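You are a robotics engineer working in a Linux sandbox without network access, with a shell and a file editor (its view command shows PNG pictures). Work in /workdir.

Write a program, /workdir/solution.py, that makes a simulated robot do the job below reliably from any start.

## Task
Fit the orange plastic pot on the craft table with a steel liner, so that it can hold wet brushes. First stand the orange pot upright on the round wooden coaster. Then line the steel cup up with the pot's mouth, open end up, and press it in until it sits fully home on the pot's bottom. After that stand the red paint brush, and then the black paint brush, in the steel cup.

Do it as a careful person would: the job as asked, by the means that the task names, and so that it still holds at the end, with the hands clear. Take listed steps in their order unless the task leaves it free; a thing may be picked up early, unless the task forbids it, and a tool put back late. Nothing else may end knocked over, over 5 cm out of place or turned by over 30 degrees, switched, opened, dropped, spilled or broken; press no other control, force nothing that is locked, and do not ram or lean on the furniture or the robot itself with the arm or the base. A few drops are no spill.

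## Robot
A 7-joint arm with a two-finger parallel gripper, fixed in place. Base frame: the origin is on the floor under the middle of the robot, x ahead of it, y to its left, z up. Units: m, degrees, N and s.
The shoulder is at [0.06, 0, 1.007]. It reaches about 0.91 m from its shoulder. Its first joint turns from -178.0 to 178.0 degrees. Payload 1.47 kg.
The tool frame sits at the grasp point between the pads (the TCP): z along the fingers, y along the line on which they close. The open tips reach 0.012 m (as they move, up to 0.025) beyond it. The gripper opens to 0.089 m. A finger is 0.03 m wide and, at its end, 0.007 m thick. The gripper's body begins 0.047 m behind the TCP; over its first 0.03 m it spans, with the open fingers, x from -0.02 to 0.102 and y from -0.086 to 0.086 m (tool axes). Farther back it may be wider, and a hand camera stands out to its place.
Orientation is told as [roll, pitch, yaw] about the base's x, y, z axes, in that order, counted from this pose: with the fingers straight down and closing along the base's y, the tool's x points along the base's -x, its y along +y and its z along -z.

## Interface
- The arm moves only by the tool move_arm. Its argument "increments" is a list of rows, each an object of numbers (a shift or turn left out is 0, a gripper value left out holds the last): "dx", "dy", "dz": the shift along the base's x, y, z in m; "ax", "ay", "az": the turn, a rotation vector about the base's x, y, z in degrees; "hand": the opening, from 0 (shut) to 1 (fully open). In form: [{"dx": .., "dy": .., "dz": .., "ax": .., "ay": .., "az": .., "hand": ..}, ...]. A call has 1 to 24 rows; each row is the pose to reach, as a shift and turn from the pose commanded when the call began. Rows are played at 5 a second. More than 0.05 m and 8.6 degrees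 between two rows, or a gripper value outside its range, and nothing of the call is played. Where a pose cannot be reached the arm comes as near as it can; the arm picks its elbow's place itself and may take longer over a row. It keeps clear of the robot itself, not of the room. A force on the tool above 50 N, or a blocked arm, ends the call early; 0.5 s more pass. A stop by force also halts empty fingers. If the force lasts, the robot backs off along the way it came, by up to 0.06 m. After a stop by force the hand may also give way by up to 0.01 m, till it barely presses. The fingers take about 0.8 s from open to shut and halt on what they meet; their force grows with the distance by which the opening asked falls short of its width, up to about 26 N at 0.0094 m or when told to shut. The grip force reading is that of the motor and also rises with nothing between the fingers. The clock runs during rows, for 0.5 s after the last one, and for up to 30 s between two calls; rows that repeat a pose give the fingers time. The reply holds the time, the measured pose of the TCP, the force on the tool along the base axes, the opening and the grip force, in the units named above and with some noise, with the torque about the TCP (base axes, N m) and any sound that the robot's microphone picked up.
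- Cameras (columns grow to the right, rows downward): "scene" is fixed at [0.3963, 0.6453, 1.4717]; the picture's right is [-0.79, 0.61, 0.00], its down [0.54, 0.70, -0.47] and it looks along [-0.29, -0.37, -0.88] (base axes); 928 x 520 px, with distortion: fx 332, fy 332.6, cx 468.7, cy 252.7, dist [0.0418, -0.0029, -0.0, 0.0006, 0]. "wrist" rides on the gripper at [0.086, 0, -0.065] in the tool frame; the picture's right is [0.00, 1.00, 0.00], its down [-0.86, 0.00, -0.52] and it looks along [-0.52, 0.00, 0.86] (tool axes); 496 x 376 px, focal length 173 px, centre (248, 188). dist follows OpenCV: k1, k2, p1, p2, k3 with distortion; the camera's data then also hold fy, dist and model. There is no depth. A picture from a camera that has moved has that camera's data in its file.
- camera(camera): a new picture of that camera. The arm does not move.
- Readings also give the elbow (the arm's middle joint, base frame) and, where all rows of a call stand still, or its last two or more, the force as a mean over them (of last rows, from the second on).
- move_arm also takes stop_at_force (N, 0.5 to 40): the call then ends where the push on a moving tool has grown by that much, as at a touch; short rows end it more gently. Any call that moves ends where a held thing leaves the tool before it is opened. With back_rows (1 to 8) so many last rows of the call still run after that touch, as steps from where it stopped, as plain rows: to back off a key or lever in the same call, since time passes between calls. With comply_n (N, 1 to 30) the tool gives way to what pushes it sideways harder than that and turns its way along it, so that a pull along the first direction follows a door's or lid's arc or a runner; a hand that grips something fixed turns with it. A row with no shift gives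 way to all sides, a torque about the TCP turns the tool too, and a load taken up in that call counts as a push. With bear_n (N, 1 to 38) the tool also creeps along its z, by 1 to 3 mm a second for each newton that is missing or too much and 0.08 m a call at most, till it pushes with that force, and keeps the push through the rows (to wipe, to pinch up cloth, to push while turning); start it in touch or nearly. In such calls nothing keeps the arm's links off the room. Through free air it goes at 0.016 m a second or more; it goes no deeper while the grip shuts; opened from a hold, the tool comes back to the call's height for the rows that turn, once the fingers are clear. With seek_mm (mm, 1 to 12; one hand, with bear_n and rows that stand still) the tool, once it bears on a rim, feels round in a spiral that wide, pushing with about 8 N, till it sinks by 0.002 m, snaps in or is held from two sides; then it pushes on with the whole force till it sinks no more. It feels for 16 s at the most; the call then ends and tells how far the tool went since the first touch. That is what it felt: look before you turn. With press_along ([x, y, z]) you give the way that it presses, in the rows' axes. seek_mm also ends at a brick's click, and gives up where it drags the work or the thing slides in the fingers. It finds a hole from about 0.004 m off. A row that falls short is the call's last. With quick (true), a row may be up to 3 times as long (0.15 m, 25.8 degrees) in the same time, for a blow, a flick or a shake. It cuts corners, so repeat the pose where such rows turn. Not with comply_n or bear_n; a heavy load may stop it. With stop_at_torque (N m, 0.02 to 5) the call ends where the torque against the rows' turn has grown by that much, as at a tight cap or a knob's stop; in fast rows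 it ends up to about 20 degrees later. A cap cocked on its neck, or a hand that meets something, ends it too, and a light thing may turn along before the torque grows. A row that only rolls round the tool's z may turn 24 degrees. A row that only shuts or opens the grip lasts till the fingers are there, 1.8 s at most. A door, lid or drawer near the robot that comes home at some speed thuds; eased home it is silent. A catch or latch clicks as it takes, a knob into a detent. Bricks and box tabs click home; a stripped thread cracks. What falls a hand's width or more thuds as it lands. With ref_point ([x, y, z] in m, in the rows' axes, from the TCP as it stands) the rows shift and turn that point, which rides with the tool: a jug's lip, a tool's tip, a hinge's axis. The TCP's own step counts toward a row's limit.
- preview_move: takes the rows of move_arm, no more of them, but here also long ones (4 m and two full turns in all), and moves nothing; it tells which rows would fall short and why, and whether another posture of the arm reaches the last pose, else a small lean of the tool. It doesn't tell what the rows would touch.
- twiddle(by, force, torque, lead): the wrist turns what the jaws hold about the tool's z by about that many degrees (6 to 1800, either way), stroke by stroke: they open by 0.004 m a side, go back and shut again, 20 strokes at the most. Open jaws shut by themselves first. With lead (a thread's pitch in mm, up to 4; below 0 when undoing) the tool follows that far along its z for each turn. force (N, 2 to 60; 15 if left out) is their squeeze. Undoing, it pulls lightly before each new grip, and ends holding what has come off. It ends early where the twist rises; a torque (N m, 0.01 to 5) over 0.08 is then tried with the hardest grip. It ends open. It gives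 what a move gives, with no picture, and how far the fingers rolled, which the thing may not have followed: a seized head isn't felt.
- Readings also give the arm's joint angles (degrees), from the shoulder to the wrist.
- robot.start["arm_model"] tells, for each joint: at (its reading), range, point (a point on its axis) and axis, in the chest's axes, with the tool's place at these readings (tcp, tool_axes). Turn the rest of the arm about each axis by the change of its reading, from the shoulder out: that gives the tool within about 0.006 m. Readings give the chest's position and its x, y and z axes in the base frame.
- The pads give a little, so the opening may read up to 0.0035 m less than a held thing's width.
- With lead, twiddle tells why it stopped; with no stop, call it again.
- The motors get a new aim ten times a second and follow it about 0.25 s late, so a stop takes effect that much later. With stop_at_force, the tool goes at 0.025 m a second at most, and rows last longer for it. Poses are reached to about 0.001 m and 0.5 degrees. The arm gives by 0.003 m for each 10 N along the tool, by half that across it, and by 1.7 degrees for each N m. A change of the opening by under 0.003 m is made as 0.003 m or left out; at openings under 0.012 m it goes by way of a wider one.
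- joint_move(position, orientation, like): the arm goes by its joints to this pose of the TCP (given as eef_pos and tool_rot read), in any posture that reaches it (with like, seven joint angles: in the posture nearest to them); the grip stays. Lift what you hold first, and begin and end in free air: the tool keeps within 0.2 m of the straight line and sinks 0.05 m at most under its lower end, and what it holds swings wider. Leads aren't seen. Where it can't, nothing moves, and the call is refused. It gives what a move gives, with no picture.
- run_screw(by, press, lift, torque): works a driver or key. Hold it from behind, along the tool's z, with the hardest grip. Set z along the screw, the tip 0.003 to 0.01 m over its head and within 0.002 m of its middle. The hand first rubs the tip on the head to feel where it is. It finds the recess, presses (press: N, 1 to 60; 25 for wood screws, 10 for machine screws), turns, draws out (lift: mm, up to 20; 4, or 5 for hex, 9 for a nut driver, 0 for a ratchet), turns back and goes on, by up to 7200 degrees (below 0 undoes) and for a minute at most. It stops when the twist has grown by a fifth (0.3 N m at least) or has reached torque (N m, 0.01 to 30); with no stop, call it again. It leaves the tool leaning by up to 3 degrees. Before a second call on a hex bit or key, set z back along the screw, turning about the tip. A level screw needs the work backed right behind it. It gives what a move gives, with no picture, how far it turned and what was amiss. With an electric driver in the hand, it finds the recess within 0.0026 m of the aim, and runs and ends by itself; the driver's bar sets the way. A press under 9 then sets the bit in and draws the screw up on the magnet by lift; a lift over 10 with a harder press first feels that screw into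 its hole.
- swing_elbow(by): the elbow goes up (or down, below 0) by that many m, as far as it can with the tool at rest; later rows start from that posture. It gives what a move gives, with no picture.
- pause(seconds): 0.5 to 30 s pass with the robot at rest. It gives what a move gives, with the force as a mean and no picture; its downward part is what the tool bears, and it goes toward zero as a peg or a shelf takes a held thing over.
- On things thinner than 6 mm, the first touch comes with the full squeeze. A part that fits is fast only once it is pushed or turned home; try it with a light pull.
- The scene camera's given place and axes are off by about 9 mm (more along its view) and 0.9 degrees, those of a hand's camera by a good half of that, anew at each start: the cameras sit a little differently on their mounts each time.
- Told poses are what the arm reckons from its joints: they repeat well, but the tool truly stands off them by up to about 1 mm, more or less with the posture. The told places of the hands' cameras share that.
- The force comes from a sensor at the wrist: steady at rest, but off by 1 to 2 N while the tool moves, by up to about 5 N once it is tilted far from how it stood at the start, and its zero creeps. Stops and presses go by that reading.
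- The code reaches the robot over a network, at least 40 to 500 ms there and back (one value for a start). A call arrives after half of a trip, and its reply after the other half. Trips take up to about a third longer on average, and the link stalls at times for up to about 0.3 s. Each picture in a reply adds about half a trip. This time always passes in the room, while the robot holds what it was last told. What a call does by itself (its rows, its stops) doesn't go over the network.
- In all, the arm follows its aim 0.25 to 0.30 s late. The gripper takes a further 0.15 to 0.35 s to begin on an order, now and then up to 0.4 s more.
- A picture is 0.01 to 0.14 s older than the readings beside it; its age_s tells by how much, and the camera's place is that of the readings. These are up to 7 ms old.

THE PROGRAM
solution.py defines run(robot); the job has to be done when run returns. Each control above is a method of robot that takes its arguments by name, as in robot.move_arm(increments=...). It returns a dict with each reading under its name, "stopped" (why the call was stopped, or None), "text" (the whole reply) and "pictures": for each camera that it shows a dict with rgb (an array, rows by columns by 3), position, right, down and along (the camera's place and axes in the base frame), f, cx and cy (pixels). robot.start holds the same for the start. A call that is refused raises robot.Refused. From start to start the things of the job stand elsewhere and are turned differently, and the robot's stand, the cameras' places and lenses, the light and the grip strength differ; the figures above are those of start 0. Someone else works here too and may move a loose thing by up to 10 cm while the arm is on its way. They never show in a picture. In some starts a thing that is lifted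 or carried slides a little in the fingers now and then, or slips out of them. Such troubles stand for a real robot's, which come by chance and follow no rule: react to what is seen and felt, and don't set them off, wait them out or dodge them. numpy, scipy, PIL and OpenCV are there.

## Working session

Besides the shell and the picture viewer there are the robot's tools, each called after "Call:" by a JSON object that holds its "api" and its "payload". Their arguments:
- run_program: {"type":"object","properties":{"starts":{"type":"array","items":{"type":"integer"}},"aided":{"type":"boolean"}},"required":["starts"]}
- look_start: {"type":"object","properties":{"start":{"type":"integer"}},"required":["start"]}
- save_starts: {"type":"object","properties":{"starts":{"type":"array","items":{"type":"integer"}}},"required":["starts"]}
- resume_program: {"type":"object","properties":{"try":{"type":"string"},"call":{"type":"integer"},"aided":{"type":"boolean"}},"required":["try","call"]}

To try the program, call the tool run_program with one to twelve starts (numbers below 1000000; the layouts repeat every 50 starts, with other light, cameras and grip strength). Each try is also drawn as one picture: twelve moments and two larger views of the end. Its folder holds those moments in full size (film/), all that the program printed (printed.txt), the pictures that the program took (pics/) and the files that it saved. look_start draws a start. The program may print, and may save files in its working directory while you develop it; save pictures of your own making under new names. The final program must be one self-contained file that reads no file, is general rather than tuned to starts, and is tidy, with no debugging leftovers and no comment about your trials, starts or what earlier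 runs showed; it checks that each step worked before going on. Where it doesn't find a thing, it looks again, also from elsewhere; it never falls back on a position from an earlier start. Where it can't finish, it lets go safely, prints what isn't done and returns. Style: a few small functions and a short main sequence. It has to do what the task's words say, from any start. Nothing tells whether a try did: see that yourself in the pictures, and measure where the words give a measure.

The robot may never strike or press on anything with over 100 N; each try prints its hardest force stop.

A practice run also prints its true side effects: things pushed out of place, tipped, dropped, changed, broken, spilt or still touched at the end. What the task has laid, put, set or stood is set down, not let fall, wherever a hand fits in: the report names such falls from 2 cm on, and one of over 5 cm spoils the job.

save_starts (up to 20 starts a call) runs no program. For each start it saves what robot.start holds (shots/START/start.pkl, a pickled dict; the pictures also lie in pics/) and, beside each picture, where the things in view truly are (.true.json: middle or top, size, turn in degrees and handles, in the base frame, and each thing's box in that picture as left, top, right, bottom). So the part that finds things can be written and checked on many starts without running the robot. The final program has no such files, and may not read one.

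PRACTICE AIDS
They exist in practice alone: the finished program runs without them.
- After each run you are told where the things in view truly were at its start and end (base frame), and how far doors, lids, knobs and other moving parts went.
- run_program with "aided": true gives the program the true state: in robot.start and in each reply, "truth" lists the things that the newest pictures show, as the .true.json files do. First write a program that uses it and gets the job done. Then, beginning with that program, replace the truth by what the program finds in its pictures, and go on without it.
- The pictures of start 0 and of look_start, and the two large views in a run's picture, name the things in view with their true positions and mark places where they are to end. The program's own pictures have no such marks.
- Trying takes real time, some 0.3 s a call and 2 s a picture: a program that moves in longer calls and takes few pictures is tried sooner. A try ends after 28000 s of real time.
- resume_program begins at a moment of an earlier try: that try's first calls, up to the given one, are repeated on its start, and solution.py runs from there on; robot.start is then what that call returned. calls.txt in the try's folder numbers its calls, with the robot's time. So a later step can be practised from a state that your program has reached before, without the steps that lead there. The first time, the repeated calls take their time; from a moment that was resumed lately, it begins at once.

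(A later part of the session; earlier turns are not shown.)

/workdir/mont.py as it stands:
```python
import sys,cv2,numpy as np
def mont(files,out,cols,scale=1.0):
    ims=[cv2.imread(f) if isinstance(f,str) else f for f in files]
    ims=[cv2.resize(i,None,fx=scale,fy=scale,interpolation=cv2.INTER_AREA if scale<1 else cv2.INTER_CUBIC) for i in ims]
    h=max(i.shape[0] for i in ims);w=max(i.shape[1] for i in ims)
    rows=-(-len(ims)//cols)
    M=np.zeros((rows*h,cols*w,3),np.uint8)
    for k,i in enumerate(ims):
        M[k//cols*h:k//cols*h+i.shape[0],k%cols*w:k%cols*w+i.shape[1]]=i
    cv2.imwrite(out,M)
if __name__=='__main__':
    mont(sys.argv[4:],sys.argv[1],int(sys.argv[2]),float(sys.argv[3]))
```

```bash
cd /workdir && cat src/c_*.py
```

```text
# ---------------------------------------------------------------- pictures

MAP_STEP = 0.002
# Weights of red, green and blue whose sum rises from a thing's top to what lies round it.
EDGE_COLOUR = {"pot": (-1.0, 1.0, 0.0), "cup": (1.0, 0.0, -1.0), "coaster": (-0.4, -0.4, -0.2)}


def ramp(value, zero, one):
    return np.clip((value - zero) / (one - zero), 0, 1)


def likeness(rgb, stuff):
    """How much each of these colours looks like that stuff, from 0 to 1."""
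    hsv = cv2.cvtColor(np.float32(rgb).reshape(1, -1, 3), cv2.COLOR_RGB2HSV).reshape(rgb.shape)
    hue, sat, light = (hsv[..., 0] + 180) % 360 - 180, hsv[..., 1], hsv[..., 2]
    woody = ramp(hue, 18, 26) * ramp(hue, 62, 50)
    return {"pot": lambda: ramp(sat, 0.62, 0.76) * ramp(hue, -5, 3) * ramp(hue, 40, 32),
            "cup": lambda: np.maximum(ramp(sat, 0.34, 0.22), ramp(sat * light, 0.15, 0.09)),
            "coaster": lambda: woody * ramp(sat, 0.08, 0.18) * ramp(sat, 0.68, 0.58) * ramp(light, 0.35, 0.5),
            "red": lambda: ramp(np.abs(hue), 20, 12) * ramp(sat, 0.28, 0.42) * ramp(light, 0.25, 0.4),
            "black": lambda: ramp(light, 0.56, 0.42) * ramp(sat, 0.55, 0.4),
            "ferrule": lambda: ramp(sat, 0.34, 0.2) * ramp(light, 0.3, 0.45),
            "bristle": lambda: woody * ramp(sat, 0.22, 0.34)}[stuff]()


class Picture:
    """A picture of the hand camera; mount holds the shift and turn of the camera from its told place."""

    def __init__(self, shot, mount, hidden_by):
        self.rgb = np.float32(shot["rgb"]) / 255
        self.f, self.centre = shot["f"], np.array([shot["cx"], shot["cy"]]) - 0.5
        if "dist" in shot:
            lens = np.array([[self.f, 0, self.centre[0]], [0, shot["fy"], self.centre[1]], [0, 0, 1]])
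            even = np.array([[self.f, 0, self.centre[0]], [0, self.f, self.centre[1]], [0, 0, 1]])
            self.rgb = cv2.undistort(self.rgb, lens, np.array(shot["dist"], float), None, even)
        self.told = np.array(shot["position"]), np.column_stack([shot[k] for k in ("right", "down", "along")])
        self.mount_on(mount)
        self.size_slack = 0.07 if mount.any() else 0.13
        self.free = np.ones(self.rgb.shape[:2], np.float32)
        self.free[int(0.8 * len(self.free)):] = 0
        for shape in hidden_by:
            self.hide(shape)

    def hide(self, shape):
        """Take what lies behind a convex body, told by spheres, as out of view."""
        depths = np.maximum((shape[:, :3] - self.place) @ self.axes[:, 2], 0.01)
        radii = self.f * (shape[:, 3] + 0.002) / depths
        outline = self.project(shape[:, :3])[:, None] + radii[:, None, None] * ring(0, 1, 12)[:, :2]
        cv2.fillConvexPoly(self.free, cv2.convexHull(np.int32(np.clip(outline, -2000, 2000)).reshape(-1, 2)), 0)

    def without(self, shape):
        """A copy of the picture in which that body counts as hiding what is behind it."""
        other = copy(self)
        other.free = self.free.copy()
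        other.hide(shape)
        return other

    def mount_on(self, mount):
        self.place = self.told[0] + self.told[1] @ mount[:3]
        self.axes = self.told[1] @ turn(mount[3:], 1)

    def project(self, points):
        local = (points - self.place) @ self.axes
        return self.centre + self.f * local[..., :2] / np.maximum(local[..., 2:], 1e-3)

    def cast(self, pixels, level):
        """Where the rays through these pixels meet a level plane."""
        rays = np.column_stack([(pixels - self.centre) / self.f, np.ones(len(pixels))]) @ self.axes.T
        return self.place + rays * ((level - self.place[2]) / rays[:, 2:])

    def colours(self, pixels):
        """The colours at a two-dimensional array of pixels, and whether each is in free view."""
        pixels = np.float32(np.clip(pixels, -9, 9999))
        return (cv2.remap(self.rgb, pixels, None, cv2.INTER_LINEAR, borderMode=cv2.BORDER_REPLICATE),
                cv2.remap(self.free, pixels, None, cv2.INTER_LINEAR) > 0.99)

    def sample(self, points):
        return self.colours(self.project(points))

    def plan(self, level, middle, half):
        """The picture laid flat on a level plane: its points, their colours and which are in view."""
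        line = np.arange(-half, half, MAP_STEP)
        x, y = np.meshgrid(middle[0] + line, middle[1] + line)
        points = np.dstack([x, y, np.full_like(x, level)])
        rgb, seen = self.sample(points)
        steep = apart(points, self.place) < 1.7 * (self.place[2] - level)
        return points, rgb, seen & steep & (apart(points, SHOULDER) < 1.02)


# ---------------------------------------------------------------- finding round things

@dataclass
class Sighting:
    """A thing in a picture: how well it fits, and for a round one its rim's pixels and radius."""
    thing: object
    score: float
    picture: Picture
    pixels: np.ndarray = None
    radius: float = 0.0


def best_peaks(points, score, least):
    peaks = np.argwhere((score == cv2.dilate(score, np.ones((15, 15)))) & (score > least))
    return [points[i, j] for i, j in sorted(peaks, key=lambda ij: -score[tuple(ij)])[:6]]


def round_guesses(picture, kind, level, middle, half):
    """Places where edges stand in a circle of this thing's size round a patch of its colour."""
    points, rgb, seen = picture.plan(level, middle, half + RADIUS[kind])
    shade = cv2.GaussianBlur(rgb @ np.float32(EDGE_COLOUR[kind]), None, 0.8)
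    gy, gx = np.gradient(shade)
    weight = seen / (np.hypot(gx, gy) + 0.006)
    size = int(RADIUS[kind] / MAP_STEP) + 4
    y, x = np.mgrid[-size:size + 1, -size:size + 1]
    r = np.hypot(x, y) + 1e-9
    band = np.exp(-0.5 * (r - RADIUS[kind] / MAP_STEP) ** 2)
    disc = r < 0.85 * RADIUS[kind] / MAP_STEP

    def mean(image, kernel):
        return cv2.filter2D(np.float32(image), -1, np.float32(kernel), borderType=cv2.BORDER_CONSTANT)

    edges = (mean(gx * weight, band * x / r) + mean(gy * weight, band * y / r)) / band.sum()
    return best_peaks(points, edges * mean(likeness(rgb, kind) * seen, disc / disc.sum()), 0.05)


def rim_edges(picture, kind, top, radius, width):
    """The strongest edge on each ray across the rim, and how many rays could be looked along."""
    rays = toward(np.arange(0, 360, 4.0))
    if kind == "pot":       # its rim stands out only where no outer wall shows behind it
        rays = rays[rays @ (picture.place - top) < radius]
    offsets = np.linspace(-width, width, 41)
    rgb, seen = picture.sample(top + rays[:, None] * (radius + offsets)[:, None])
    pixel = np.linalg.norm(picture.place - top) / picture.f
    shade = cv2.GaussianBlur(rgb @ np.float32(EDGE_COLOUR[kind]), (0, 1), 0.6 * pixel / (width / 20))
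    slope = np.gradient(shade, axis=1) * pixel / (width / 20)
    best = slope.argmax(1)
    good = seen.all(1) & (slope.max(1) > 0.012) & (best > 0) & (best < 40)
    return top + rays[good] * (radius + offsets[best[good]])[:, None], seen.all(1).sum()


def fit_round(picture, kind, top, lined=False):
    """Fit the rim near a guess; the sighting's score is the share of the rim that lies on the circle."""
    radius = RADIUS[kind]
    pixel = np.linalg.norm(picture.place - top) / picture.f
    for width in (0.005 + pixel, 0.002 + 1.5 * pixel):
        edges, looked = rim_edges(picture, kind, top, radius, width)
        if len(edges) < 24:
            return None
        fit = least_squares(lambda v: np.hypot(*(edges[:, :2] - v[:2]).T) - v[2], [*top[:2], radius],
                            loss="cauchy", f_scale=0.0005)
        top, radius = np.array([*fit.x[:2], top[2]]), fit.x[2]
    on_rim = np.abs(fit.fun) < 0.0005 + 0.4 * pixel
    rgb, seen = picture.sample(np.stack([ring(top, k * radius, 24) for k in (0.3, 0.6, 0.85)]))
    if on_rim.sum() < 24 or abs(radius / RADIUS[kind] - 1) > picture.size_slack or not seen.any():
        return None
    colour = np.maximum(likeness(rgb, kind), lined * likeness(rgb, "cup"))
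    score = on_rim.sum() / max(looked, 45) * colour[seen].mean()
    return Sighting(upright(kind, top), score, picture, picture.project(edges[on_rim]), radius)


def find_rounds(picture, kind, level, middle, half):
    fits = [fit_round(picture, kind, guess) for guess in round_guesses(picture, kind, level, middle, half)]
    return [fit for fit in fits if fit]


def find_liner(picture, pot):
    """The cup as it would sit in the pot, scored by how much of the pot's mouth shows steel."""
    rgb, seen = picture.sample(np.stack([ring(pot.top, k * POT_MOUTH, 24) for k in (0.25, 0.45, 0.65)]))
    score = (likeness(rgb, "cup") * seen).sum() / max(seen.sum(), 36)
    return Sighting(upright("cup", pot.top - CUP_SINK * UP), score, picture)


def outer_colour(rgb, kind):
    """How much each colour is like a vessel's outside, where most of them are the table's."""
    red, green, blue = np.moveaxis(rgb + 0.01, -1, 0)
    if kind == "pot":
        redness = (red - green) / (red + green)
        return ramp(redness - np.percentile(redness, 30), 0.07, 0.15)
    warmth = (red - blue) / (red + blue)
    return ramp(warmth / max(np.percentile(warmth, 70), 0.1), 0.85, 0.3) * ramp(warmth, -0.22, -0.14)


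def shows_mouth(picture, vessel):
    return (picture.place - vessel.top) @ vessel.axis > 0


def tipped_look(picture, vessel, points):
    """Where on a plan a tipped vessel would show its colour; the steel's flanks and foot mirror the table."""
    def patch(spread, foot=True):
        arc = toward(np.linspace(-spread, spread, 25))[:, :2] @ [np.cross(side, vessel.axis), side]
        rims = [vessel.top + RADIUS[vessel.kind] * arc] + foot * [vessel.foot + FOOT_RADIUS[vessel.kind] * arc]
        corners = picture.cast(picture.project(np.vstack(rims)), points[0, 0, 2]) - points[0, 0]
        hull = cv2.convexHull(np.int32(16 * corners[:, :2] / MAP_STEP))
        return cv2.fillConvexPoly(np.zeros(points.shape[:2], np.uint8), hull, 255, cv2.LINE_AA, 4) / 255

    side = unit(np.cross(vessel.axis, UP + unit(picture.place - vessel.middle)))
    if vessel.kind == "pot":
        return patch(180)
    return np.maximum(patch(180, False) * shows_mouth(picture, vessel), (patch(32) + patch(42) + patch(52)) / 3)


def fit_tipped(picture, kind, guess):
    """Fit a tipped vessel near a guess, trying it turned every way."""
    points, rgb, seen = picture.plan(guess[2], guess, 1.1 * LENGTH[kind])
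    stuff, seen = outer_colour(rgb, kind), seen & (apart(points, guess) < LENGTH[kind])

    def placed(v):
        return lying(kind, guess[:2] + 0.004 * v[:2], 15 * v[2])

    def misfit(v):
        look = tipped_look(picture, placed(v), points)
        return (((look - stuff) ** 2)[seen].sum() + 0.3 * look[~seen].sum() + 1) / ((look ** 2).sum() + 1)

    def doubt(fit):     # a steel mouth that faces the camera never fits as well as a foot does
        return fit.fun - 0.03 * (kind == "cup" and shows_mouth(picture, placed(fit.x)))

    starts = [np.eye(4, 3) + [0, 0, heading] for heading in range(0, 24, 4)]
    fit = min((minimize(misfit, start[3], method="Nelder-Mead", options={"initial_simplex": start, "xatol": 0.1})
               for start in starts), key=doubt)
    look = tipped_look(picture, placed(fit.x), points)
    core, around = rgb[(look > 0.99) & seen], rgb[(look == 0) & seen]
    if min(len(core), len(around)) < 200:
        return None
    on_table = ramp(np.mean(likeness(around, "coaster") > 0.8), 0.2, 0.5)
    bright = ramp(core[:, 0].mean() / np.median(around[:, 0]), 0.45, 0.6)
    streaked = 1 if kind == "pot" else ramp(core[:, 1].std() / core[:, 1].mean(), 0.08, 0.16)
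    return Sighting(placed(fit.x), (1 - fit.fun) * on_table * bright * streaked, picture)


def find_tipped(picture, kind, middle, half):
    """Fit a vessel on its side to each lone patch of its colour."""
    points, rgb, seen = picture.plan(TABLE + 1.5 * RADIUS[kind], middle, half + RADIUS[kind])
    stuff, size = np.float32(outer_colour(rgb, kind) * seen), RADIUS[kind] / MAP_STEP
    lone = cv2.GaussianBlur(stuff, None, 0.6 * size) - cv2.GaussianBlur(stuff, None, 1.8 * size)
    return [fit_tipped(picture, kind, guess) for guess in best_peaks(points, lone * (apart(points, SHOULDER) < 0.9), 0.25)]


def fit_mount(groups):
    """The camera's shift and turn that make each group of sightings agree on one rim of the right size."""
    def misfit(v):
        rows = [v[:3] / 0.006, v[3:6] / 0.6]
        for group, centre in zip(groups, v[6:].reshape(-1, 2)):
            for seen in group:
                seen.picture.mount_on(v[:6])
                edges = seen.picture.cast(seen.pixels, seen.thing.top[2])
                slack = 0.0002 + 0.15 * np.linalg.norm(seen.picture.place - seen.thing.top) / seen.picture.f
                off = np.hypot(*(edges[:, :2] - centre).T) - RADIUS[seen.thing.kind]
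                kept = 1.0 if seen.thing.kind == "pot" else 0.15
                rows.append(((off - (1 - kept) * off.mean()) / slack) * np.sqrt(2 / len(off)))
        return np.concatenate(rows)

    start = np.concatenate([np.zeros(6)] + [group[-1].thing.top[:2] for group in groups])
    fit = least_squares(misfit, start, loss="soft_l1", f_scale=0.5, x_scale="jac")
    return fit.x[:6], np.sqrt(2 * fit.cost / sum(map(len, groups)))


# ---------------------------------------------------------------- finding brushes

def best_brush(picture, kind, ends, axes, standing=False):
    """Of brushes with these ends and axes, the one whose handle, ferrule and bristles show best."""
    sides = unit(np.cross(ends - picture.place, axes))
    faces = ends + BRUSH_RADIUS * np.cross(sides, axes)      # the side of each that the camera sees

    def colours(first, last, aside):
        along = np.linspace(first, last, 12)[:, None]
        return picture.sample((faces + aside * sides)[:, None] + axes[:, None] * along)

    def share(stuff, first, last, aside=0.0):
        rgb, seen = colours(first, last, aside)
        return (likeness(rgb * gain[:, None, None], stuff) * seen).sum(1) / np.maximum(seen.sum(1), 6)

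    first = 0.11 if standing else 0.006
    ground = [np.median(colours(first, 0.17, aside)[0].max(2), axis=1) for aside in (-0.012, 0.012)]
    gain = 0.75 / np.maximum(np.max(ground, axis=0), 0.3)
    beside = [share(kind, first, HANDLE_LENGTH, aside) for aside in (-0.012, 0.012)]
    beside = np.mean(beside, axis=0) if standing else np.min(beside, axis=0)
    handle = share(kind, first, HANDLE_LENGTH - 0.002)
    joint = share(kind, 0.125, HANDLE_LENGTH - 0.001) * (1 - share(kind, HANDLE_LENGTH + 0.001, 0.156) / 3)
    ferrule = 1 if standing else share("ferrule", HANDLE_LENGTH + 0.002, 0.168)    # upright, it mirrors the table
    scores = handle * (1 - beside) * joint * ferrule * share("bristle", 0.172, 0.19)
    alike = (scores >= 0.9 * scores.max()) & (axes @ axes[scores.argmax()] > 0.9)
    return Sighting(Thing(kind, ends[alike].mean(0), unit(axes[alike].mean(0))), scores.max(), picture)


def find_lying_brushes(picture, kind, middle, half):
    """Follow each thin streak of the handle's colour and slide a brush along it both ways."""
    points, rgb, seen = picture.plan(TABLE + BRUSH_RADIUS, middle, half + LENGTH[kind] / 2)
    shade = rgb[..., 0] - rgb[..., 1] if kind == "red" else -rgb[..., 0]
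    disc = cv2.getStructuringElement(cv2.MORPH_ELLIPSE, (11, 11))
    ridge = cv2.morphologyEx(cv2.GaussianBlur(shade, None, 0.7), cv2.MORPH_TOPHAT, disc) * seen
    streaks = (ridge > (0.1 if kind == "red" else 0.15)) & (likeness(rgb, kind) > 0.3)
    count, labels, stats, _ = cv2.connectedComponentsWithStats(np.uint8(streaks))
    found = []
    for label in np.flatnonzero(stats[1:, cv2.CC_STAT_AREA] > 40) + 1:
        streak = points[labels == label]
        vx, vy, x, y = cv2.fitLine(np.float32(streak[:, :2] / MAP_STEP), cv2.DIST_WELSCH, 0, 0.01, 0.01).ravel()
        centre = np.array([x * MAP_STEP, y * MAP_STEP, streak[0, 2]])
        back = np.tile(np.arange(0, HANDLE_LENGTH, 0.001), 2)
        axes = np.repeat([[vx, vy, 0.0], [-vx, -vy, 0.0]], len(back) // 2, axis=0)
        found.append(best_brush(picture, kind, centre - axes * back[:, None], axes))
    return found


def refit_brush(picture, brush):
    """Fit a lying brush close to where it was last seen."""
    shifts = np.mgrid[-3:4, -2:3].reshape(2, -1).T * 0.001 @ [np.cross(UP, brush.axis), brush.axis]
    return best_brush(picture, brush.kind, brush.foot + shifts, np.tile(brush.axis, (len(shifts), 1)))


def find_standing_brush(picture, kind, pot):
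    """Try every way in which a brush can stand on the cup's floor and lean on the pot's rim."""
    grid = np.mgrid[-0.024:0.0241:0.004, -0.024:0.0241:0.004, 0:1].reshape(3, -1).T
    feet = pot.foot + CUP_FLOOR * UP + grid[np.linalg.norm(grid, axis=1) < 0.0245]
    rests = ring(pot.top, POT_MOUTH - BRUSH_RADIUS, 120)
    ends = np.repeat(feet, len(rests), axis=0)
    axes = unit(np.tile(rests, (len(feet), 1)) - ends)
    return best_brush(picture.without(pot.spheres()), kind, ends, axes, standing=True)
```

```bash
cd /workdir && cat src/d_*.py src/e_*.py
```

```text
# ---------------------------------------------------------------- the arm

LEVEL_HAND = np.diag([-1.0, 1.0, -1.0])   # the tool's axes at roll, pitch and yaw zero


def rows_for(start, poses):
    names = ("dx", "dy", "dz", "ax", "ay", "az")
    return [dict(zip(names, map(float, [*(p - start[0]),
                                        *Rotation.from_matrix(axes @ start[1].T).as_rotvec(degrees=True)])))
            for p, axes in poses]


def in_hand(thing, pose):
    return Thing(thing.kind, (thing.foot - pose[0]) @ pose[1], thing.axis @ pose[1])


def in_room(held, pose):
    return Thing(held.kind, pose[0] + pose[1] @ held.foot, pose[1] @ held.axis)


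class Arm:
    """Moves by poses in the base frame; a pose is the TCP's place and the tool's axes."""

    def __init__(self, robot):
        self.robot, self.state = robot, robot.start
        self.held = None                        # what the fingers have taken, in the tool frame
        self.taken_at, self.held_gap = None, 0  # the pose and the gap with which they took it

    @property
    def pose(self):
        turned = Rotation.from_euler("xyz", self.state["tool_rot"], degrees=True).as_matrix()
        return np.array(self.state["eef_pos"]), turned @ LEVEL_HAND

    @property
    def gap(self):
        return self.state["finger_gap"]

    @property
    def slipped(self):
        return bool(self.held) and ("left the tool" in (self.state["stopped"] or "") or self.gap < self.held_gap - 0.007)

    def play(self, poses, **options):
        """Follow the poses; tells whether something stopped the arm."""
        poses = [pose for leg in zip([self.pose] + poses, poses + poses[-1:]) for pose in straight(*leg, 0.04, 7.5)]
        while poses:
            if len(straight(self.pose, poses[0], 0.049, 8.5)) > 1:
                raise Trouble("the arm fell behind its path")
            self.state = self.robot.move_arm(increments=rows_for(self.pose, poses[:24]), **options)
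            if self.slipped:
                raise Trouble(f"the {NAME[self.held.kind]} slipped out of the fingers")
            if self.state["stopped"]:
                return True
            poses = poses[24:]
        return False

    def follow(self, poses):
        """Go through free air and make sure of the arrival."""
        if self.play(poses):
            raise Trouble("the arm was stopped on its way")
        for _ in range(2):
            if len(straight(self.pose, poses[-1], 0.0015, 1.0)) > 1:
                self.play(straight(self.pose, poses[-1], 0.02))
        if len(straight(self.pose, poses[-1], 0.004, 3.0)) > 1:
            raise Trouble("the arm did not reach its aim")

    def line(self, pose, step=0.02):
        self.follow([drawn_in(*on_way) for on_way in straight(self.pose, pose, step)])

    def feel(self, pose, force, step=0.004):
        """Creep toward a pose; tells whether the hand met something on the way, which it then barely touches."""
        if self.play(straight(self.pose, pose, step), stop_at_force=force):
            return True
        held_up = np.linalg.norm(self.pose[0] - pose[0]) > 0.0025
        if held_up:
            self.state = self.robot.move_arm(increments=rows_for(pose, straight(pose, self.pose, 0.02)))
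        return held_up

    def room(self, poses, obstacles):
        room = hand_room(poses, self.gap, obstacles)
        if self.held:
            load = np.vstack([in_room(self.held, pose).spheres() for pose in poses])
            room = min(room, room_between(load, obstacles), table_room(load))
        return room

    def route(self, goal, obstacles):
        """A way to goal that rises only as high as the hand and its load need to clear the obstacles."""
        def lowest(p, axes):
            for level in np.arange(TABLE + 0.34, floor, -0.01):
                if self.room([drawn_in(np.array([*p[:2], level - 0.01]), axes)], obstacles) < 0.02:
                    return level
            return floor

        step, floor = (0.02, TABLE) if self.held else (0.035, TABLE + 0.15)
        poses = sweep(self.pose, goal, step)
        levels = [max(lowest(p, axes), floor if self.held else p[2]) for p, axes in poses[1:-1]]
        levels = maximum_filter1d([poses[0][0][2], *levels, goal[0][2]], 3)
        poses = [self.pose] + [(np.array([*p[:2], level]), axes) for (p, axes), level in zip(poses, levels)] + [goal]
        return [drawn_in(*pose) for leg in zip(poses, poses[1:]) for pose in straight(*leg, 1.5 * step, 7.5)]

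    def travel(self, goal, obstacles):
        self.follow(self.route(goal, obstacles))

    def can_follow(self, *legs):
        """Ask the robot whether it would reach all along these runs of poses."""
        picks = [np.unique(np.linspace(len(leg) - 1, 0, 24 // len(legs), endpoint=False, dtype=int)) for leg in legs]
        poses = [leg[k] for leg, picked in zip(legs, picks) for k in picked]
        return "fall short" not in self.robot.preview_move(increments=rows_for(self.pose, poses))["text"]

    def open_to(self, gap):
        self.state = self.robot.move_arm(increments=[{"hand": float(min(gap / FULL_GAP, 1))}])

    def take(self, thing):
        """Shut the fingers on a thing and make sure by their gap that they have it."""
        self.open_to(0)
        if not 2 * FOOT_RADIUS[thing.kind] - 0.006 < self.gap < 2 * RADIUS[thing.kind] + 0.005:
            self.open_to(max(self.gap, 2 * RADIUS[thing.kind]) + 0.018)
            raise Trouble(f"the fingers missed the {NAME[thing.kind]}")
        self.held, self.taken_at, self.held_gap = in_hand(thing, self.pose), self.pose, self.gap

    def let_go(self):
        """Open the fingers and draw them back."""
        self.held = None
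        self.open_to(self.gap + 0.02)
        self.line(backed(self.pose, 0.05))

    def go_aloft(self, pose, obstacles):
        """Rise, then go to a high pose by the joints, which also sets the elbow up and unwinds the wrist."""
        if self.pose[0][2] < pose[0][2] - 0.02:
            self.line(raised(self.pose, pose[0][2] - self.pose[0][2]), 0.035)
        angles = Rotation.from_matrix(pose[1] @ LEVEL_HAND).as_euler("xyz", degrees=True)
        try:
            self.state = self.robot.joint_move(position=pose[0].tolist(), orientation=angles.tolist(),
                                               like=[float(bearing(pose[0])), 0, 0, 80, 0, 50, 0])
        except self.robot.Refused:
            self.travel(pose, obstacles)


# ---------------------------------------------------------------- keeping track of the things

GOOD_FIT = 0.55


def view_pose(p, spin=0.0, height=0.4):
    """A pose with the camera this high over the table at p, or as near to that as the arm reaches."""
    lens = np.array([*p[:2], TABLE + height])
    for tilt in range(30, 56, 5):
        axes = hand_axes(bearing(p), tilt, spin)
        if in_reach(lens - axes @ LENS, axes):
            break
    return drawn_in(lens - axes @ LENS, axes)


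def best_of(sightings):
    return max((seen for seen in sightings if seen and seen.score >= GOOD_FIT), key=lambda s: s.score, default=None)


class Scene:
    """Where the things are, kept up to date with the hand camera."""

    def __init__(self, arm):
        self.arm, self.mount, self.things = arm, np.zeros(6), {}
        self.ground = None      # the part of the table that the things spanned at first
        self.pressed = False    # whether the cup has been felt to sit on the pot's bottom

    def __getitem__(self, kind):
        return self.things[kind]

    def obstacles(self, *but):
        return np.vstack([np.empty((0, 4))] + [t.spheres() for kind, t in self.things.items() if kind not in but])

    def at_pot(self, kind, within=0.03):
        """Whether the pot stands, and this thing was last seen upright under it or in it."""
        both = [self.things.get(name) for name in (kind, "pot")]
        return all(thing and thing.stands for thing in both) and apart(both[0].foot, both[1].foot) < within

    def picture(self):
        arm = self.arm
        hand = np.vstack([finger_spheres(arm.gap), body_spheres(arm.gap)[:4]])
        shapes = [hand[hand[:, 1] > 0], hand[hand[:, 1] < 0]] + ([arm.held.spheres()] if arm.held else [])
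        shot = arm.robot.camera(camera="wrist")["pictures"]["wrist"]
        return Picture(shot, self.mount, [to_base(shape, *arm.pose) for shape in shapes])

    def pots(self, picture, middle, half):
        """The pot, bare or with the cup in it, each time fitted at the height at which it would stand."""
        level = TABLE + LENGTH["pot"] + self.at_pot("coaster", 0.05) * LENGTH["coaster"]
        guesses = [(top, False) for top in round_guesses(picture, "pot", level, middle, half)]
        guesses += [(top, True) for top in round_guesses(picture, "cup", level - CUP_SINK, middle, half)]
        guesses += [(self["pot"].top, True)] if self.at_pot("cup") else []
        for top, lined in guesses:
            on_coaster = "coaster" in self.things and apart(top, self["coaster"].top) < 0.05
            level = TABLE + LENGTH["pot"] + on_coaster * LENGTH["coaster"]
            if not lined:
                top = picture.cast(picture.project(top[None]), level)[0]
            yield fit_round(picture, "pot", np.array([*top[:2], level]), lined)

    def sightings(self, kind, picture, middle, half):
        """What a picture shows of a thing, on the table or at the pot."""
        if kind == "pot":
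            return self.pots(picture, middle, half)
        if kind == "coaster":
            if "pot" in self.things and not self.arm.held:
                picture = picture.without(self["pot"].spheres())
            guesses = round_guesses(picture, kind, TABLE + LENGTH[kind], middle, half)
            guesses += [self[kind].top] if kind in self.things else []
            return [fit_round(picture, kind, top) for top in guesses]
        if kind == "cup":
            found = find_rounds(picture, kind, TABLE + LENGTH[kind], middle, half)
            if self.at_pot("pot"):
                found = [seen for seen in found if apart(seen.thing.top, self["pot"].top) > 0.05]
                found.append(find_liner(picture, self["pot"]))
            return found
        if kind in self.things and not self[kind].stands and picture.place[2] < TABLE + 0.2:
            return [refit_brush(picture, self[kind])]
        found = find_lying_brushes(picture, kind, middle, half)
        if self.at_pot("cup") and apart(middle, self["pot"].top) < half + 0.05:
            found.append(find_standing_brush(picture, kind, self["pot"]))
        return found

    def spot(self, kind, picture, middle=None, half=0.16):
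        """Find a thing in a picture, by default round its last place, and note where it is."""
        middle = self[kind].middle if middle is None else middle
        best = best_of(self.sightings(kind, picture, middle, half))
        if not best and kind in ("pot", "cup") and self.ground:
            best = best_of(find_tipped(picture, kind, middle, min(half, 0.3)))
        if best:
            self.things[kind] = best.thing
        return best

    def view(self, p, spin=0.0, height=0.4):
        if self.arm.gap < 0.08:
            self.arm.open_to(FULL_GAP)
        self.arm.go_aloft(view_pose(p, spin, height), self.obstacles())
        return self.picture()

    def survey(self, kinds):
        """Sweep over the table, outward from what is known, till these things are found; gives their sightings."""
        seen = {kind: [] for kind in kinds}
        start = bearing(self.arm.pose[0])
        places = [(side, 0.56) for side in range(-105, 106, 35)] + [(side, 0.42) for side in range(-87, 88, 35)]
        for count in range(9):
            if count >= 2 and all(seen.values()):
                break
            aim = np.mean([bearing(thing.middle) for thing in self.things.values()] or [start / 2])
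            side, radius = min(places, key=lambda place: abs(place[0] - aim) + 35 * (place[1] < 0.5))
            places.remove((side, radius))
            picture = self.view(SHOULDER + radius * toward(side))
            for kind in kinds:
                seen[kind] += filter(None, [self.spot(kind, picture, picture.place, 0.55)])
                if seen[kind]:
                    self.things[kind] = best_of(seen[kind]).thing
        return seen

    def view_of(self, kind, back, spin=0.0, height=0.4):
        p = self[kind].middle
        return self.view(p - back * toward(bearing(p) + spin), spin, height)

    def locate(self, kind):
        """Look at a thing from close by; failing that from other sides, then all over the table."""
        for _ in range(2):
            for back, spin in ((0.05, 0), (0.12, 50), (0.12, -50)):
                if kind in self.things and self.spot(kind, self.view_of(kind, back, spin)):
                    return self[kind]
            if not self.survey([kind])[kind]:
                break
        raise Trouble(f"the {NAME[kind]} is not to be found")

    def calibrate(self):
        """Find all the things, then the camera's true place on the hand from several views of them."""
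        seen = self.survey(NAME)
        for kind in NAME:
            if not seen[kind]:
                self.locate(kind)
        for _ in range(3):
            seen["pot"] += filter(None, [self.spot("pot", self.view_of("pot", 0, spin, 0.3)) for spin in (-70, 70)])
            groups = [[s for s in seen[kind] if apart(s.thing.top, self[kind].top) < 0.025] for kind in ROUNDS]
            if len(groups[0]) >= 3:
                mount, misfit = fit_mount([group for group in groups if group])
                if misfit < 2.5:
                    self.mount, self.ground = mount, ConvexHull(self.obstacles()[:, :2])
                    return
            seen = self.survey(ROUNDS)
        raise Trouble("the views of the pot do not agree")

    def inspect(self):
        """Look the pot over, with what should be under it and in it."""
        kinds = ["pot"] + [kind for kind in NAME if kind != "pot" and self.at_pot(kind, 0.08)]
        picture = self.view_of("pot", 0.09)
        for kind in kinds:
            if not self.spot(kind, picture):
                self.locate(kind)
        self.pressed &= self.at_pot("cup")
```

```bash
cd /workdir && cat src/f_*.py
```

```text
# ---------------------------------------------------------------- choosing poses

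GRIP_DEPTH = {"pot": 0.028, "cup": 0.012}     # how far the fingertips reach down an upright vessel's wall
PINCH_GAP = 0.028                             # the opening with which the fingers come down round a brush


def cheapest_first(options):
    """Those of the options (each a tuple, led by its cost) that can be had at all, in order."""
    return sorted((option for option in options if option[0] < np.inf), key=lambda option: option[0])


def crowding(room):
    """What it costs to have only this much room; infinite where it is too little."""
    return np.inf if room < 0.003 else 2000 * max(0.025 - room, 0)


def vessel_pose(kind, top, offset, tilt):
    axes = hand_axes(bearing(top) + offset, tilt)
    return top - GRIP_DEPTH[kind] * UP - tip_reach(2 * RADIUS[kind]) * axes[:, 2], axes


def best_heading(kind, top, tilt, lift, obstacles):
    """The cheapest way to hold a vessel at top and lift it: its cost and the heading's offset."""
    def cost(offset):
        pose = vessel_pose(kind, top, offset, tilt)
        return (max(strain(*pose), strain(*raised(pose, lift)))
                + crowding(hand_room([pose, backed(pose, 0.04)], FULL_GAP, obstacles)))
    return min((cost(offset), offset) for offset in range(-90, 91, 15))


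def plan_vessel(vessel, goal, lift, obstacles):
    """The one tilt and the two headings with which to take an upright vessel and to set it down at goal."""
    plans = []
    for tilt in range(0, 61, 5):
        (here, take), (there, put) = (best_heading(vessel.kind, top, tilt, height, obstacles)
                                      for top, height in ((vessel.top, 0.04), (goal, lift)))
        plans.append((here + there + 0.5 * tilt, tilt, take, put))
    if min(plans)[0] == np.inf:
        raise Trouble(f"there is no way to carry the {NAME[vessel.kind]}")
    return min(plans)[1:]


def open_gap(kind):
    return PINCH_GAP if kind in BRUSHES else FULL_GAP


def pinch_pose(thing, grip, gap=None, height=0.0):
    """The pose for a grip (along, pitch, roll, spin) on a lying thing, or that much short of it.

    The fingertips reach down to the table beside a brush, and a little past a vessel's axis."""
    (along, pitch, roll, spin), gap = grip, gap or 2 * RADIUS[thing.kind]
    axes = turn(thing.axis, roll) @ hand_axes(compass(-thing.axis), pitch, spin)
    pose = thing.at(along) - tip_reach(gap) * axes[:, 2], axes
    return backed(pose, height + (tip_height(*pose, gap) / axes[2, 2] if thing.kind in BRUSHES else -0.013))


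def raising_grips(kind):
    """Grips with which a lying thing can be turned upright."""
    if kind in BRUSHES:
        return product([0.135], range(-10, 41, 10), range(-20, 21, 5), (0, 180))
    return product([LENGTH[kind] - 0.024], (25, 30, 50, 55, 60), range(-40, 41, 10), (0, 180))


def shifting_grips(kind):
    """Grips with which a lying thing can be laid elsewhere."""
    alongs = (0.06, 0.1, 0.135, 0.03, 0.16) if kind in BRUSHES else [LENGTH[kind] / 2]
    return product(alongs, range(-45, 46, 15), range(-32, 33, 4 if kind in BRUSHES else 16), (0, 180))


def grip_cost(thing, grip, obstacles):
    pose = pinch_pose(thing, grip)
    cost = max(strain(*pose), strain(*raised(pose, 0.03))) + 0.05 * grip[3] + 300 * abs(grip[0] - LENGTH[thing.kind] / 2)
    if cost == np.inf:
        return cost
    room = hand_room([pose, backed(pose, 0.05)], open_gap(thing.kind), obstacles)
    return cost + crowding(room) + abs(grip[2]) * (1.0 if thing.kind in BRUSHES else 0.2)


def poses_for(held, goals, lift, obstacles, count):
    """The cheapest poses that bring a held thing down from this high to one of the goals, with their costs."""
    options, chosen = [], []
    swings = [turn(UP, swing) @ frame_on(held.axis).T for swing in range(0, 360, 15)]
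    for (cost, goal), swing in product(goals, swings):
        axes = frame_on(goal.axis) @ swing
        pose = goal.foot - axes @ held.foot, axes
        if tilt_of(axes) < 82 and tip_height(*pose, 2 * RADIUS[held.kind]) > -0.002:
            options.append((cost + max(strain(*pose), strain(*raised(pose, lift))) + 0.4 * tilt_of(axes), pose))
    for cost, pose in cheapest_first(options):
        if len(chosen) >= count and cost >= chosen[count - 1][0]:
            break
        path = [backed(pose, 0.04)] + [raised(pose, height) for height in np.arange(0, lift, 0.03)]
        chosen = cheapest_first(chosen + [(cost + crowding(hand_room(path, open_gap(held.kind), obstacles)), pose)])
    return chosen[:count]


def plan_lying(thing, grips, goals, lift, obstacles):
    """Grips on a lying thing, each with the pose in which it then is at a goal, the cheapest first."""
    puts, plans = {}, []
    for cost, grip in cheapest_first((grip_cost(thing, grip, obstacles), grip) for grip in grips):
        unrolled = grip[:2] + grip[3:]
        if unrolled not in puts and len(puts) < 12:
            puts[unrolled] = poses_for(in_hand(thing, pinch_pose(thing, grip)), goals, lift, obstacles, 1)
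        plans += [(cost + more, grip, pose) for more, pose in puts.get(unrolled, [])]
    return [plan[1:] for plan in cheapest_first(plans)]


def places_in_cup(scene, kind):
    """Ways for a brush to stand on the cup's floor, leaning almost on the pot's rim, with their costs."""
    pot, rise = scene["pot"], LENGTH["pot"] - CUP_FLOOR
    others, places = scene.obstacles(kind, *ROUNDS), []
    for lean, side in product((12, 20), bearing(pot.top) + np.arange(0, 360, 30)):
        foot = pot.foot + CUP_FLOOR * UP + (0.028 - rise * np.tan(np.radians(lean))) * toward(side)
        brush = Thing(kind, foot, turn(toward(side + 90), lean) @ UP)
        places.append((lean + 3000 * max(0.012 - room_between(brush.spheres(), others), 0), brush))
    return places


def places_on_table(scene, kind, standing):
    """Free places for a thing, upright or lying handy to be raised, with their costs."""
    obstacles, ground, places = scene.obstacles(kind), scene.ground, []
    spots = product(*(np.arange(low, high, 0.04) for low, high in zip(ground.min_bound, ground.max_bound)))
    for (x, y), swing in product(spots, [0] if standing else (-120, -90, -60, 60, 90, 120)):
        spot = np.array([x, y, TABLE])
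        thing = Thing(kind, spot, UP) if standing else lying(kind, spot, bearing(spot) + swing)
        shape = thing.spheres()
        outside = (shape[:, :2] @ ground.equations[:, :2].T + ground.equations[:, 2]).max()
        if outside < 0.01:
            pose = vessel_pose(kind, thing.top, 0, 15) if standing else pinch_pose(thing, (0.7 * LENGTH[kind], 25, 0, 180))
            cost = strain(*pose) + crowding(min(hand_room([pose], open_gap(kind), obstacles),
                                                room_between(shape, obstacles) - 0.02))
            places.append((cost + 300 * max(outside + 0.04, 0) + 50 * apart(spot, scene[kind].middle), thing))
    return cheapest_first(places)[:30]
```

```bash
cd /workdir && cat src/g_*.py; cat dev/log.py dev/tip.py; cat ed.py lg.sh pv.py
```

```text
# ---------------------------------------------------------------- the steps

def approach(scene, kind, pose):
    """Hover just short of the pose for a thing, and make sure from there that it has not moved."""
    was = scene[kind]
    scene.arm.travel(backed(pose, 0.05), scene.obstacles())
    if not scene.spot(kind, scene.picture()):
        raise Trouble(f"the {NAME[kind]} is no longer in its place")
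    if max(np.linalg.norm(scene[kind].foot - was.foot), np.linalg.norm(scene[kind].top - was.top)) > 0.009:
        raise Trouble(f"the {NAME[kind]} has moved")
    return scene[kind]


def close_in(arm, thing, pose, distance):
    """Feel the open fingers the last of the way round a vessel, and take it."""
    arm.line(backed(pose, distance))
    if arm.feel(pose, 3, 0.005):
        raise Trouble(f"the fingers met something at the {NAME[thing.kind]}")
    arm.take(thing)


def pinch_brush(arm, brush, grip):
    """Feel for the table on both sides of a brush, and take it; a rolled hand has to sink as it shuts."""
    arm.line(pinch_pose(brush, grip, PINCH_GAP, 0.02))
    for gap in (PINCH_GAP, 0.019, 0.013) if abs(grip[2]) > 5 else (PINCH_GAP,):
        if gap < PINCH_GAP:
            arm.open_to(gap)
        arm.feel(pinch_pose(brush, grip, gap, -0.004), 3, 0.002)
        if tip_height(*arm.pose, gap) > 0.004:
            raise Trouble(f"the fingers met something at the {NAME[brush.kind]}")
    if abs(grip[2]) > 15:
        arm.play([backed(arm.pose, -0.0012)])
    arm.take(brush)


def pick_upright(scene, kind, offset, tilt):
    arm = scene.arm
    vessel = approach(scene, kind, vessel_pose(kind, scene[kind].top, offset, tilt))
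    close_in(arm, vessel, vessel_pose(kind, vessel.top, offset, tilt), GRIP_DEPTH[kind] + 0.012)
    arm.line(raised(arm.pose, 0.02), 0.01)


def pick_lying(scene, kind, grip):
    arm = scene.arm
    arm.open_to(open_gap(kind))
    thing = approach(scene, kind, pinch_pose(scene[kind], grip, None, 0 if kind in BRUSHES else 0.02))
    if kind in BRUSHES:
        pinch_brush(arm, thing, grip)
    else:
        close_in(arm, thing, pinch_pose(thing, grip), 0.04)
    arm.line(raised(arm.pose, 0.03), 0.01)


def lower(scene, pose, slack):
    """Let the held thing down till it rests at this pose, or at most slack over it, and let go."""
    arm = scene.arm
    touched = arm.feel(raised(pose, -0.008), 2.5)
    print("lower", arm.held.kind, touched, round((arm.pose[0][2] - pose[0][2]) * 1e3, 1))
    if not touched or arm.pose[0][2] > pose[0][2] + slack:
        raise Trouble(f"the {NAME[arm.held.kind]} did not come to rest where it should")
    scene.things[arm.held.kind] = in_room(arm.held, arm.pose)
    arm.let_go()


def carry_upright(scene, kind, target, rise, lift):
    """Carry a vessel over a target, look whether that is still there, and let it down till its top is rise higher."""
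    arm = scene.arm
    inside = [name for name in NAME if kind == "pot" and name != "coaster" and scene.at_pot(name)]
    tilt, take, put = plan_vessel(scene[kind], scene[target].top + rise * UP, lift, scene.obstacles("pot", "cup"))
    pick_upright(scene, kind, take, tilt)
    for _ in range(4):
        was = scene[target].top
        p, axes = raised(vessel_pose(kind, was + rise * UP, put, tilt), lift)
        aside = (0.04 if target == "coaster" else 0.07) * unit(axes[:, 0] * [1, 1, 0])
        arm.travel(drawn_in(p - aside, axes), scene.obstacles(kind, *inside))
        scene.picture()
        if not scene.spot(target, scene.picture()) or not scene[target].stands:
            raise Trouble(f"the {NAME[target]} is no longer in its place")
        if apart(scene[target].top, was) < 0.008:
            pose = vessel_pose(kind, scene[target].top + rise * UP, put, tilt)
            arm.line(raised(pose, lift))
            return lower(scene, pose, 0.015)
    raise Trouble(f"the {NAME[target]} does not keep still")


def carry_lying(scene, kind, grips, goals, lift):
    """Take a lying thing to one of the goals; tells whether there was a way."""
    arm, obstacles = scene.arm, scene.obstacles(kind)
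    for grip, put in plan_lying(scene[kind], grips, goals, lift, obstacles)[:8]:
        take = pinch_pose(scene[kind], grip)
        if arm.can_follow(arm.route(take, obstacles), sweep(raised(take, lift), put, 0.03)):
            break
    else:
        return False
    print("carry", kind, grip, np.round(wrist_angles(*take)), np.round(wrist_angles(*put)))
    pick_lying(scene, kind, grip)
    scene.picture()
    for _, put in poses_for(arm.held, goals, lift, obstacles, 8):
        route = arm.route(raised(put, lift), obstacles)
        if arm.can_follow(route, [put]):
            arm.follow(route)
            scene.picture()
            lower(scene, put, 0.025)
            return True
    raise Trouble(f"there is no way to set the {NAME[kind]} down")


def raise_up(scene, kind, goals, lift):
    """Stand a lying thing at one of the goals; if the arm cannot do that from where it lies, lay it handier."""
    if not (carry_lying(scene, kind, raising_grips(kind), goals, lift)
            or carry_lying(scene, kind, shifting_grips(kind), places_on_table(scene, kind, False), 0.03)):
        raise Trouble(f"the {NAME[kind]} is out of reach")


def stand_pot(scene):
    scene.locate("coaster")
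    if not scene.locate("pot").stands:
        return raise_up(scene, "pot", places_on_table(scene, "pot", True), 0.03)
    carry_upright(scene, "pot", "coaster", LENGTH["pot"], 0.025)


def press_cup(scene):
    """Push on the cup's rim with the shoulders of the half-open fingers till it sinks no more."""
    arm = scene.arm

    def pose_for(tilt):
        axes = hand_axes(bearing(scene["pot"].top), tilt)
        return scene["pot"].top - CUP_SINK * UP - 0.017 * axes[:, 2], axes

    tilt = next((t for t in range(0, 60, 3) if in_reach(*raised(pose_for(t), 0.03))), 60)
    approach(scene, "pot", backed(pose_for(tilt), 0.01))
    home = pose_for(tilt)
    arm.open_to(0.038)
    arm.line(raised(home, 0.03))
    for force in (15, 35):
        seated = arm.feel(raised(home, -0.035), force, 0.003) and abs(arm.pose[0][2] - home[0][2]) < 0.005
        print("press", tilt, force, seated, round((arm.pose[0][2] - home[0][2]) * 1e3, 1), arm.state["force"])
        if seated:
            break
    arm.line(raised(arm.pose, 0.004))
    arm.open_to(0.02)
    arm.line(raised(home, 0.05))
    if not seated:
        raise Trouble("the cup does not sit on the pot's bottom")
    scene.pressed = True


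def line_pot(scene):
    """Let the cup down into the pot till the fingertips that hold it meet the pot's rim, then press it home."""
    if not scene.at_pot("cup") and not scene.locate("cup").stands:
        return raise_up(scene, "cup", places_on_table(scene, "cup", True), 0.03)
    if not scene.at_pot("cup"):
        carry_upright(scene, "cup", "pot", GRIP_DEPTH["cup"], LENGTH["cup"] - GRIP_DEPTH["cup"] + 0.02)
    press_cup(scene)


def stand_brush(scene, kind):
    if not scene.locate(kind).stands:
        raise_up(scene, kind, places_in_cup(scene, kind), LENGTH["pot"] + 0.015)


def recover(scene):
    """Put back what the fingers still hold, note where a thing that slipped should be, and take the hand clear."""
    arm = scene.arm
    try:
        if arm.held and not arm.slipped:
            arm.line(raised(arm.pose, 0.1))
            arm.travel(raised(arm.taken_at, 0.04), scene.obstacles(arm.held.kind))
    except Trouble as trouble:
        print(f"Putting it back: {trouble}.")
    if arm.held:
        thing, slipped = scene[arm.held.kind], arm.slipped
        thing.foot = thing.foot + (in_room(arm.held, arm.pose).middle - thing.middle) * [1, 1, 0]
        arm.held = None
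        if not slipped:
            arm.feel(raised(arm.pose, TABLE - arm.pose[0][2]), 2.5)
            arm.open_to(arm.gap + 0.02)
    arm.play([backed(arm.pose, 0.03), drawn_in(*raised(backed(arm.pose, 0.05), 0.05))])


STEPS = (("stand the pot on the coaster", lambda scene: scene.at_pot("coaster", 0.012), stand_pot),
         ("press the cup into the pot", lambda scene: scene.pressed, line_pot),
         ("stand the red brush in the cup", lambda scene: scene.at_pot("red"), lambda scene: stand_brush(scene, "red")),
         ("stand the black brush in the cup", lambda scene: scene.at_pot("black"), lambda scene: stand_brush(scene, "black")))


def run(robot):
    scene, left, troubles = Scene(Arm(robot)), STEPS, Counter()
    for _ in range(40):
        try:
            if scene.ground:
                scene.inspect()
            else:
                scene.calibrate()
            left = [step for step in STEPS if not step[1](scene)]
            if not left:
                print("Done.")
                return
            left[0][2](scene)
        except (Trouble, robot.Refused) as trouble:
            print(f"Trying to {left[0][0]}: {trouble}.")
            recover(scene)
            troubles[str(trouble)] += 1
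            if troubles[str(trouble)] == 8:
                break
    print("Not done: " + "; ".join(step[0] for step in left) + ".")


# ---- development logging (not part of the final program)
import pickle as _pk
_run, _spot, _picture, _fit_mount = run, Scene.spot, Scene.picture, fit_mount
_LOG, _PICS = [], []
def _log(*a): _LOG.append(' '.join(str(x) for x in a))
class _Rob:
    def __init__(s, r): s._r, s.start, s.Refused, s.n, s.truth, s.clock = r, r.start, r.Refused, 0, None, 0
    def __getattr__(s, k):
        def f(**kw):
            o = getattr(s._r, k)(**kw); s.n += 1
            if o.get('truth') and k == 'camera': s.truth = o['truth']
            s.clock = o.get('clock', s.clock)
            if k == 'camera': s.shot = o['pictures']['wrist']
            elif k == 'preview_move': _log(s.n, 'preview', o['text'][:300].replace('\n', ' '))
            else: _log(s.n, k, len(kw.get('increments', [])), {a: b for a, b in kw.items() if a not in ('increments', 'position', 'orientation', 'like')}, 't', o.get('clock'), o.get('eef_pos'), 'gap', o.get('finger_gap'), 'F', o.get('force'), 'J', o.get('joint angles'), 'elb', o.get('elbow'), o.get('stopped') or '', [l for l in o['text'].split('\n') if 'sound' in l or 'heard' in l] or '')
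            return o
        return f
def _pic(self):
    p = _picture(self); r = self.arm.robot
    _PICS.append(dict(n=r.n, shot=r.shot, truth=r.truth, pose=self.arm.pose, gap=self.arm.gap, held=self.arm.held and vars(self.arm.held), mount=self.mount, things=dict((k, dict(vars(t))) for k, t in self.things.items())))
    _log(r.n, 'PICTURE', len(_PICS) - 1)
    for t in (r.truth or []):
        if t['name'] in ('pencil cup', 'steel cup', 'wooden coaster', 'paint brush'):
            c = np.array(t['centre']); p0, R = self.arm.pose
            if self.arm.held and np.linalg.norm(c - p0) < .1: _log('     near hand', t['name'], np.round((c - p0) @ R, 4), 'off', np.round(1e3 * ((c - p0) @ R - self.arm.held.middle), 1), 'tilt', t.get('tilt'), 'want', round(np.degrees(np.arccos(min(1, in_room(self.arm.held, self.arm.pose).axis[2])))))
    return p
def _sp(self, kind, picture, *a):
    s = _spot(self, kind, picture, *a); e = ''
    if s and self.arm.robot.truth:
        nm = dict(pot='pencil cup', cup='steel cup', coaster='wooden coaster').get(kind, 'paint brush')
        e = 'err %.1f' % (1e3 * min([apart(np.array(t['centre']), s.thing.middle) for t in self.arm.robot.truth if t['name'] == nm] or [9]))
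    _log('     spot', kind, s and '%.2f %s r%.1f' % (s.score, np.round(s.thing.middle, 4), s.radius * 1e3), (np.round(s.thing.axis, 2) if s and s.thing.axis[2] < 1 else ''), e)
    return s
def fit_mount(groups):
    m, r = _fit_mount(groups); _log('     mount', [len(g) for g in groups], np.round(m[:3] * 1e3, 1), np.round(m[3:], 2), round(r, 2)); return m, r
Scene.spot, Scene.picture = _sp, _pic
_print = print
def print(*a):
    if a[0][0].isupper(): _print(*a)
    _log('>>>', *a)
def run(robot):
    try: _run(_Rob(robot))
    finally:
        open('log.txt', 'w').write('\n'.join(_LOG)); _pk.dump(_PICS, open('pics.pkl', 'wb'))

_cal = Scene.calibrate
def _calibrate(self):
    _cal(self); arm = self.arm
    rng = np.random.default_rng(int(abs(self['pot'].foot[0]) * 1e5))
    kind = 'pot' if rng.random() < 0.3 else 'cup'
    for _ in range(4):
        try:
            self.locate(kind)
            off = best_heading(kind, self[kind].top, 30, .05, self.obstacles(kind))[1]
            pick_upright(self, kind, off, 30)
            places = places_on_table(self, kind, True)
            for _ in range(500):
                pl = places[rng.integers(len(places))][1]; h = rng.random() * 360
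                R = turn(toward(h + 90), 55) @ vessel_pose(kind, pl.top, 0, 30)[1]
                t = in_room(arm.held, (pl.top, R)); p = pl.top + pl.foot - t.foot
                p[2] += 0.006 - table_room(in_room(arm.held, (p, R)).spheres())
                ly = lying(kind, pl.foot + .04 * toward(h), h)
                if strain(p, R) < 60 and hand_room([(p, R)], .089, self.obstacles(kind)) > .01 and room_between(ly.spheres(), self.obstacles(kind)) > .03: break
            arm.travel((p, R), self.obstacles(kind))
            arm.held = None; arm.open_to(.089); arm.line(backed(arm.pose, .06))
            self.things[kind] = upright(kind, pl.top); print('Tipped', kind, round(h))
            break
        except Trouble as e:
            print('Prelude', e); recover(self)
    for b, s, hh in ((.1, 40, .4), (-.05, -40, .3)): self.view_of(kind, b, s, hh)
    global STEPS
    STEPS = (('raise', lambda sc: sc.locate(kind).stands, lambda sc: raise_up(sc, kind, places_on_table(sc, kind, True), .03)),)
Scene.calibrate = _calibrate
def sub(f,a,b):
    f='/workdir/src/'+f; s=open(f).read(); assert s.count(a)==1,(f,a[:60],s.count(a)); open(f,'w').write(s.replace(a,b))
#!/bin/sh
# compact view of a run's log
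sed -e 's/ J \[[^]]*\]//' -e 's/ elb \[[^]]*\]//' -e 's/move_arm/mv/' -e 's/ {} / /' "$@"
import sys,pickle,cv2,numpy as np
from mont import mont
# pv.py out cols scale run:idx,idx ...
ims=[]
for a in sys.argv[4:]:
    d,ix=a.split(':'); import glob; d=glob.glob('runs/%s*'%d)[0] if '_' not in d else 'runs/'+d
    P=pickle.load(open(d+'/pics.pkl','rb'))
    for i in ix.split(','):
        im=P[int(i)]['shot']['rgb'][:,:,::-1].copy(); cv2.putText(im,d[5:]+' #'+i,(3,14),0,.45,(0,255,0),1); ims.append(im)
mont(ims,sys.argv[1],int(sys.argv[2]),float(sys.argv[3]))
```

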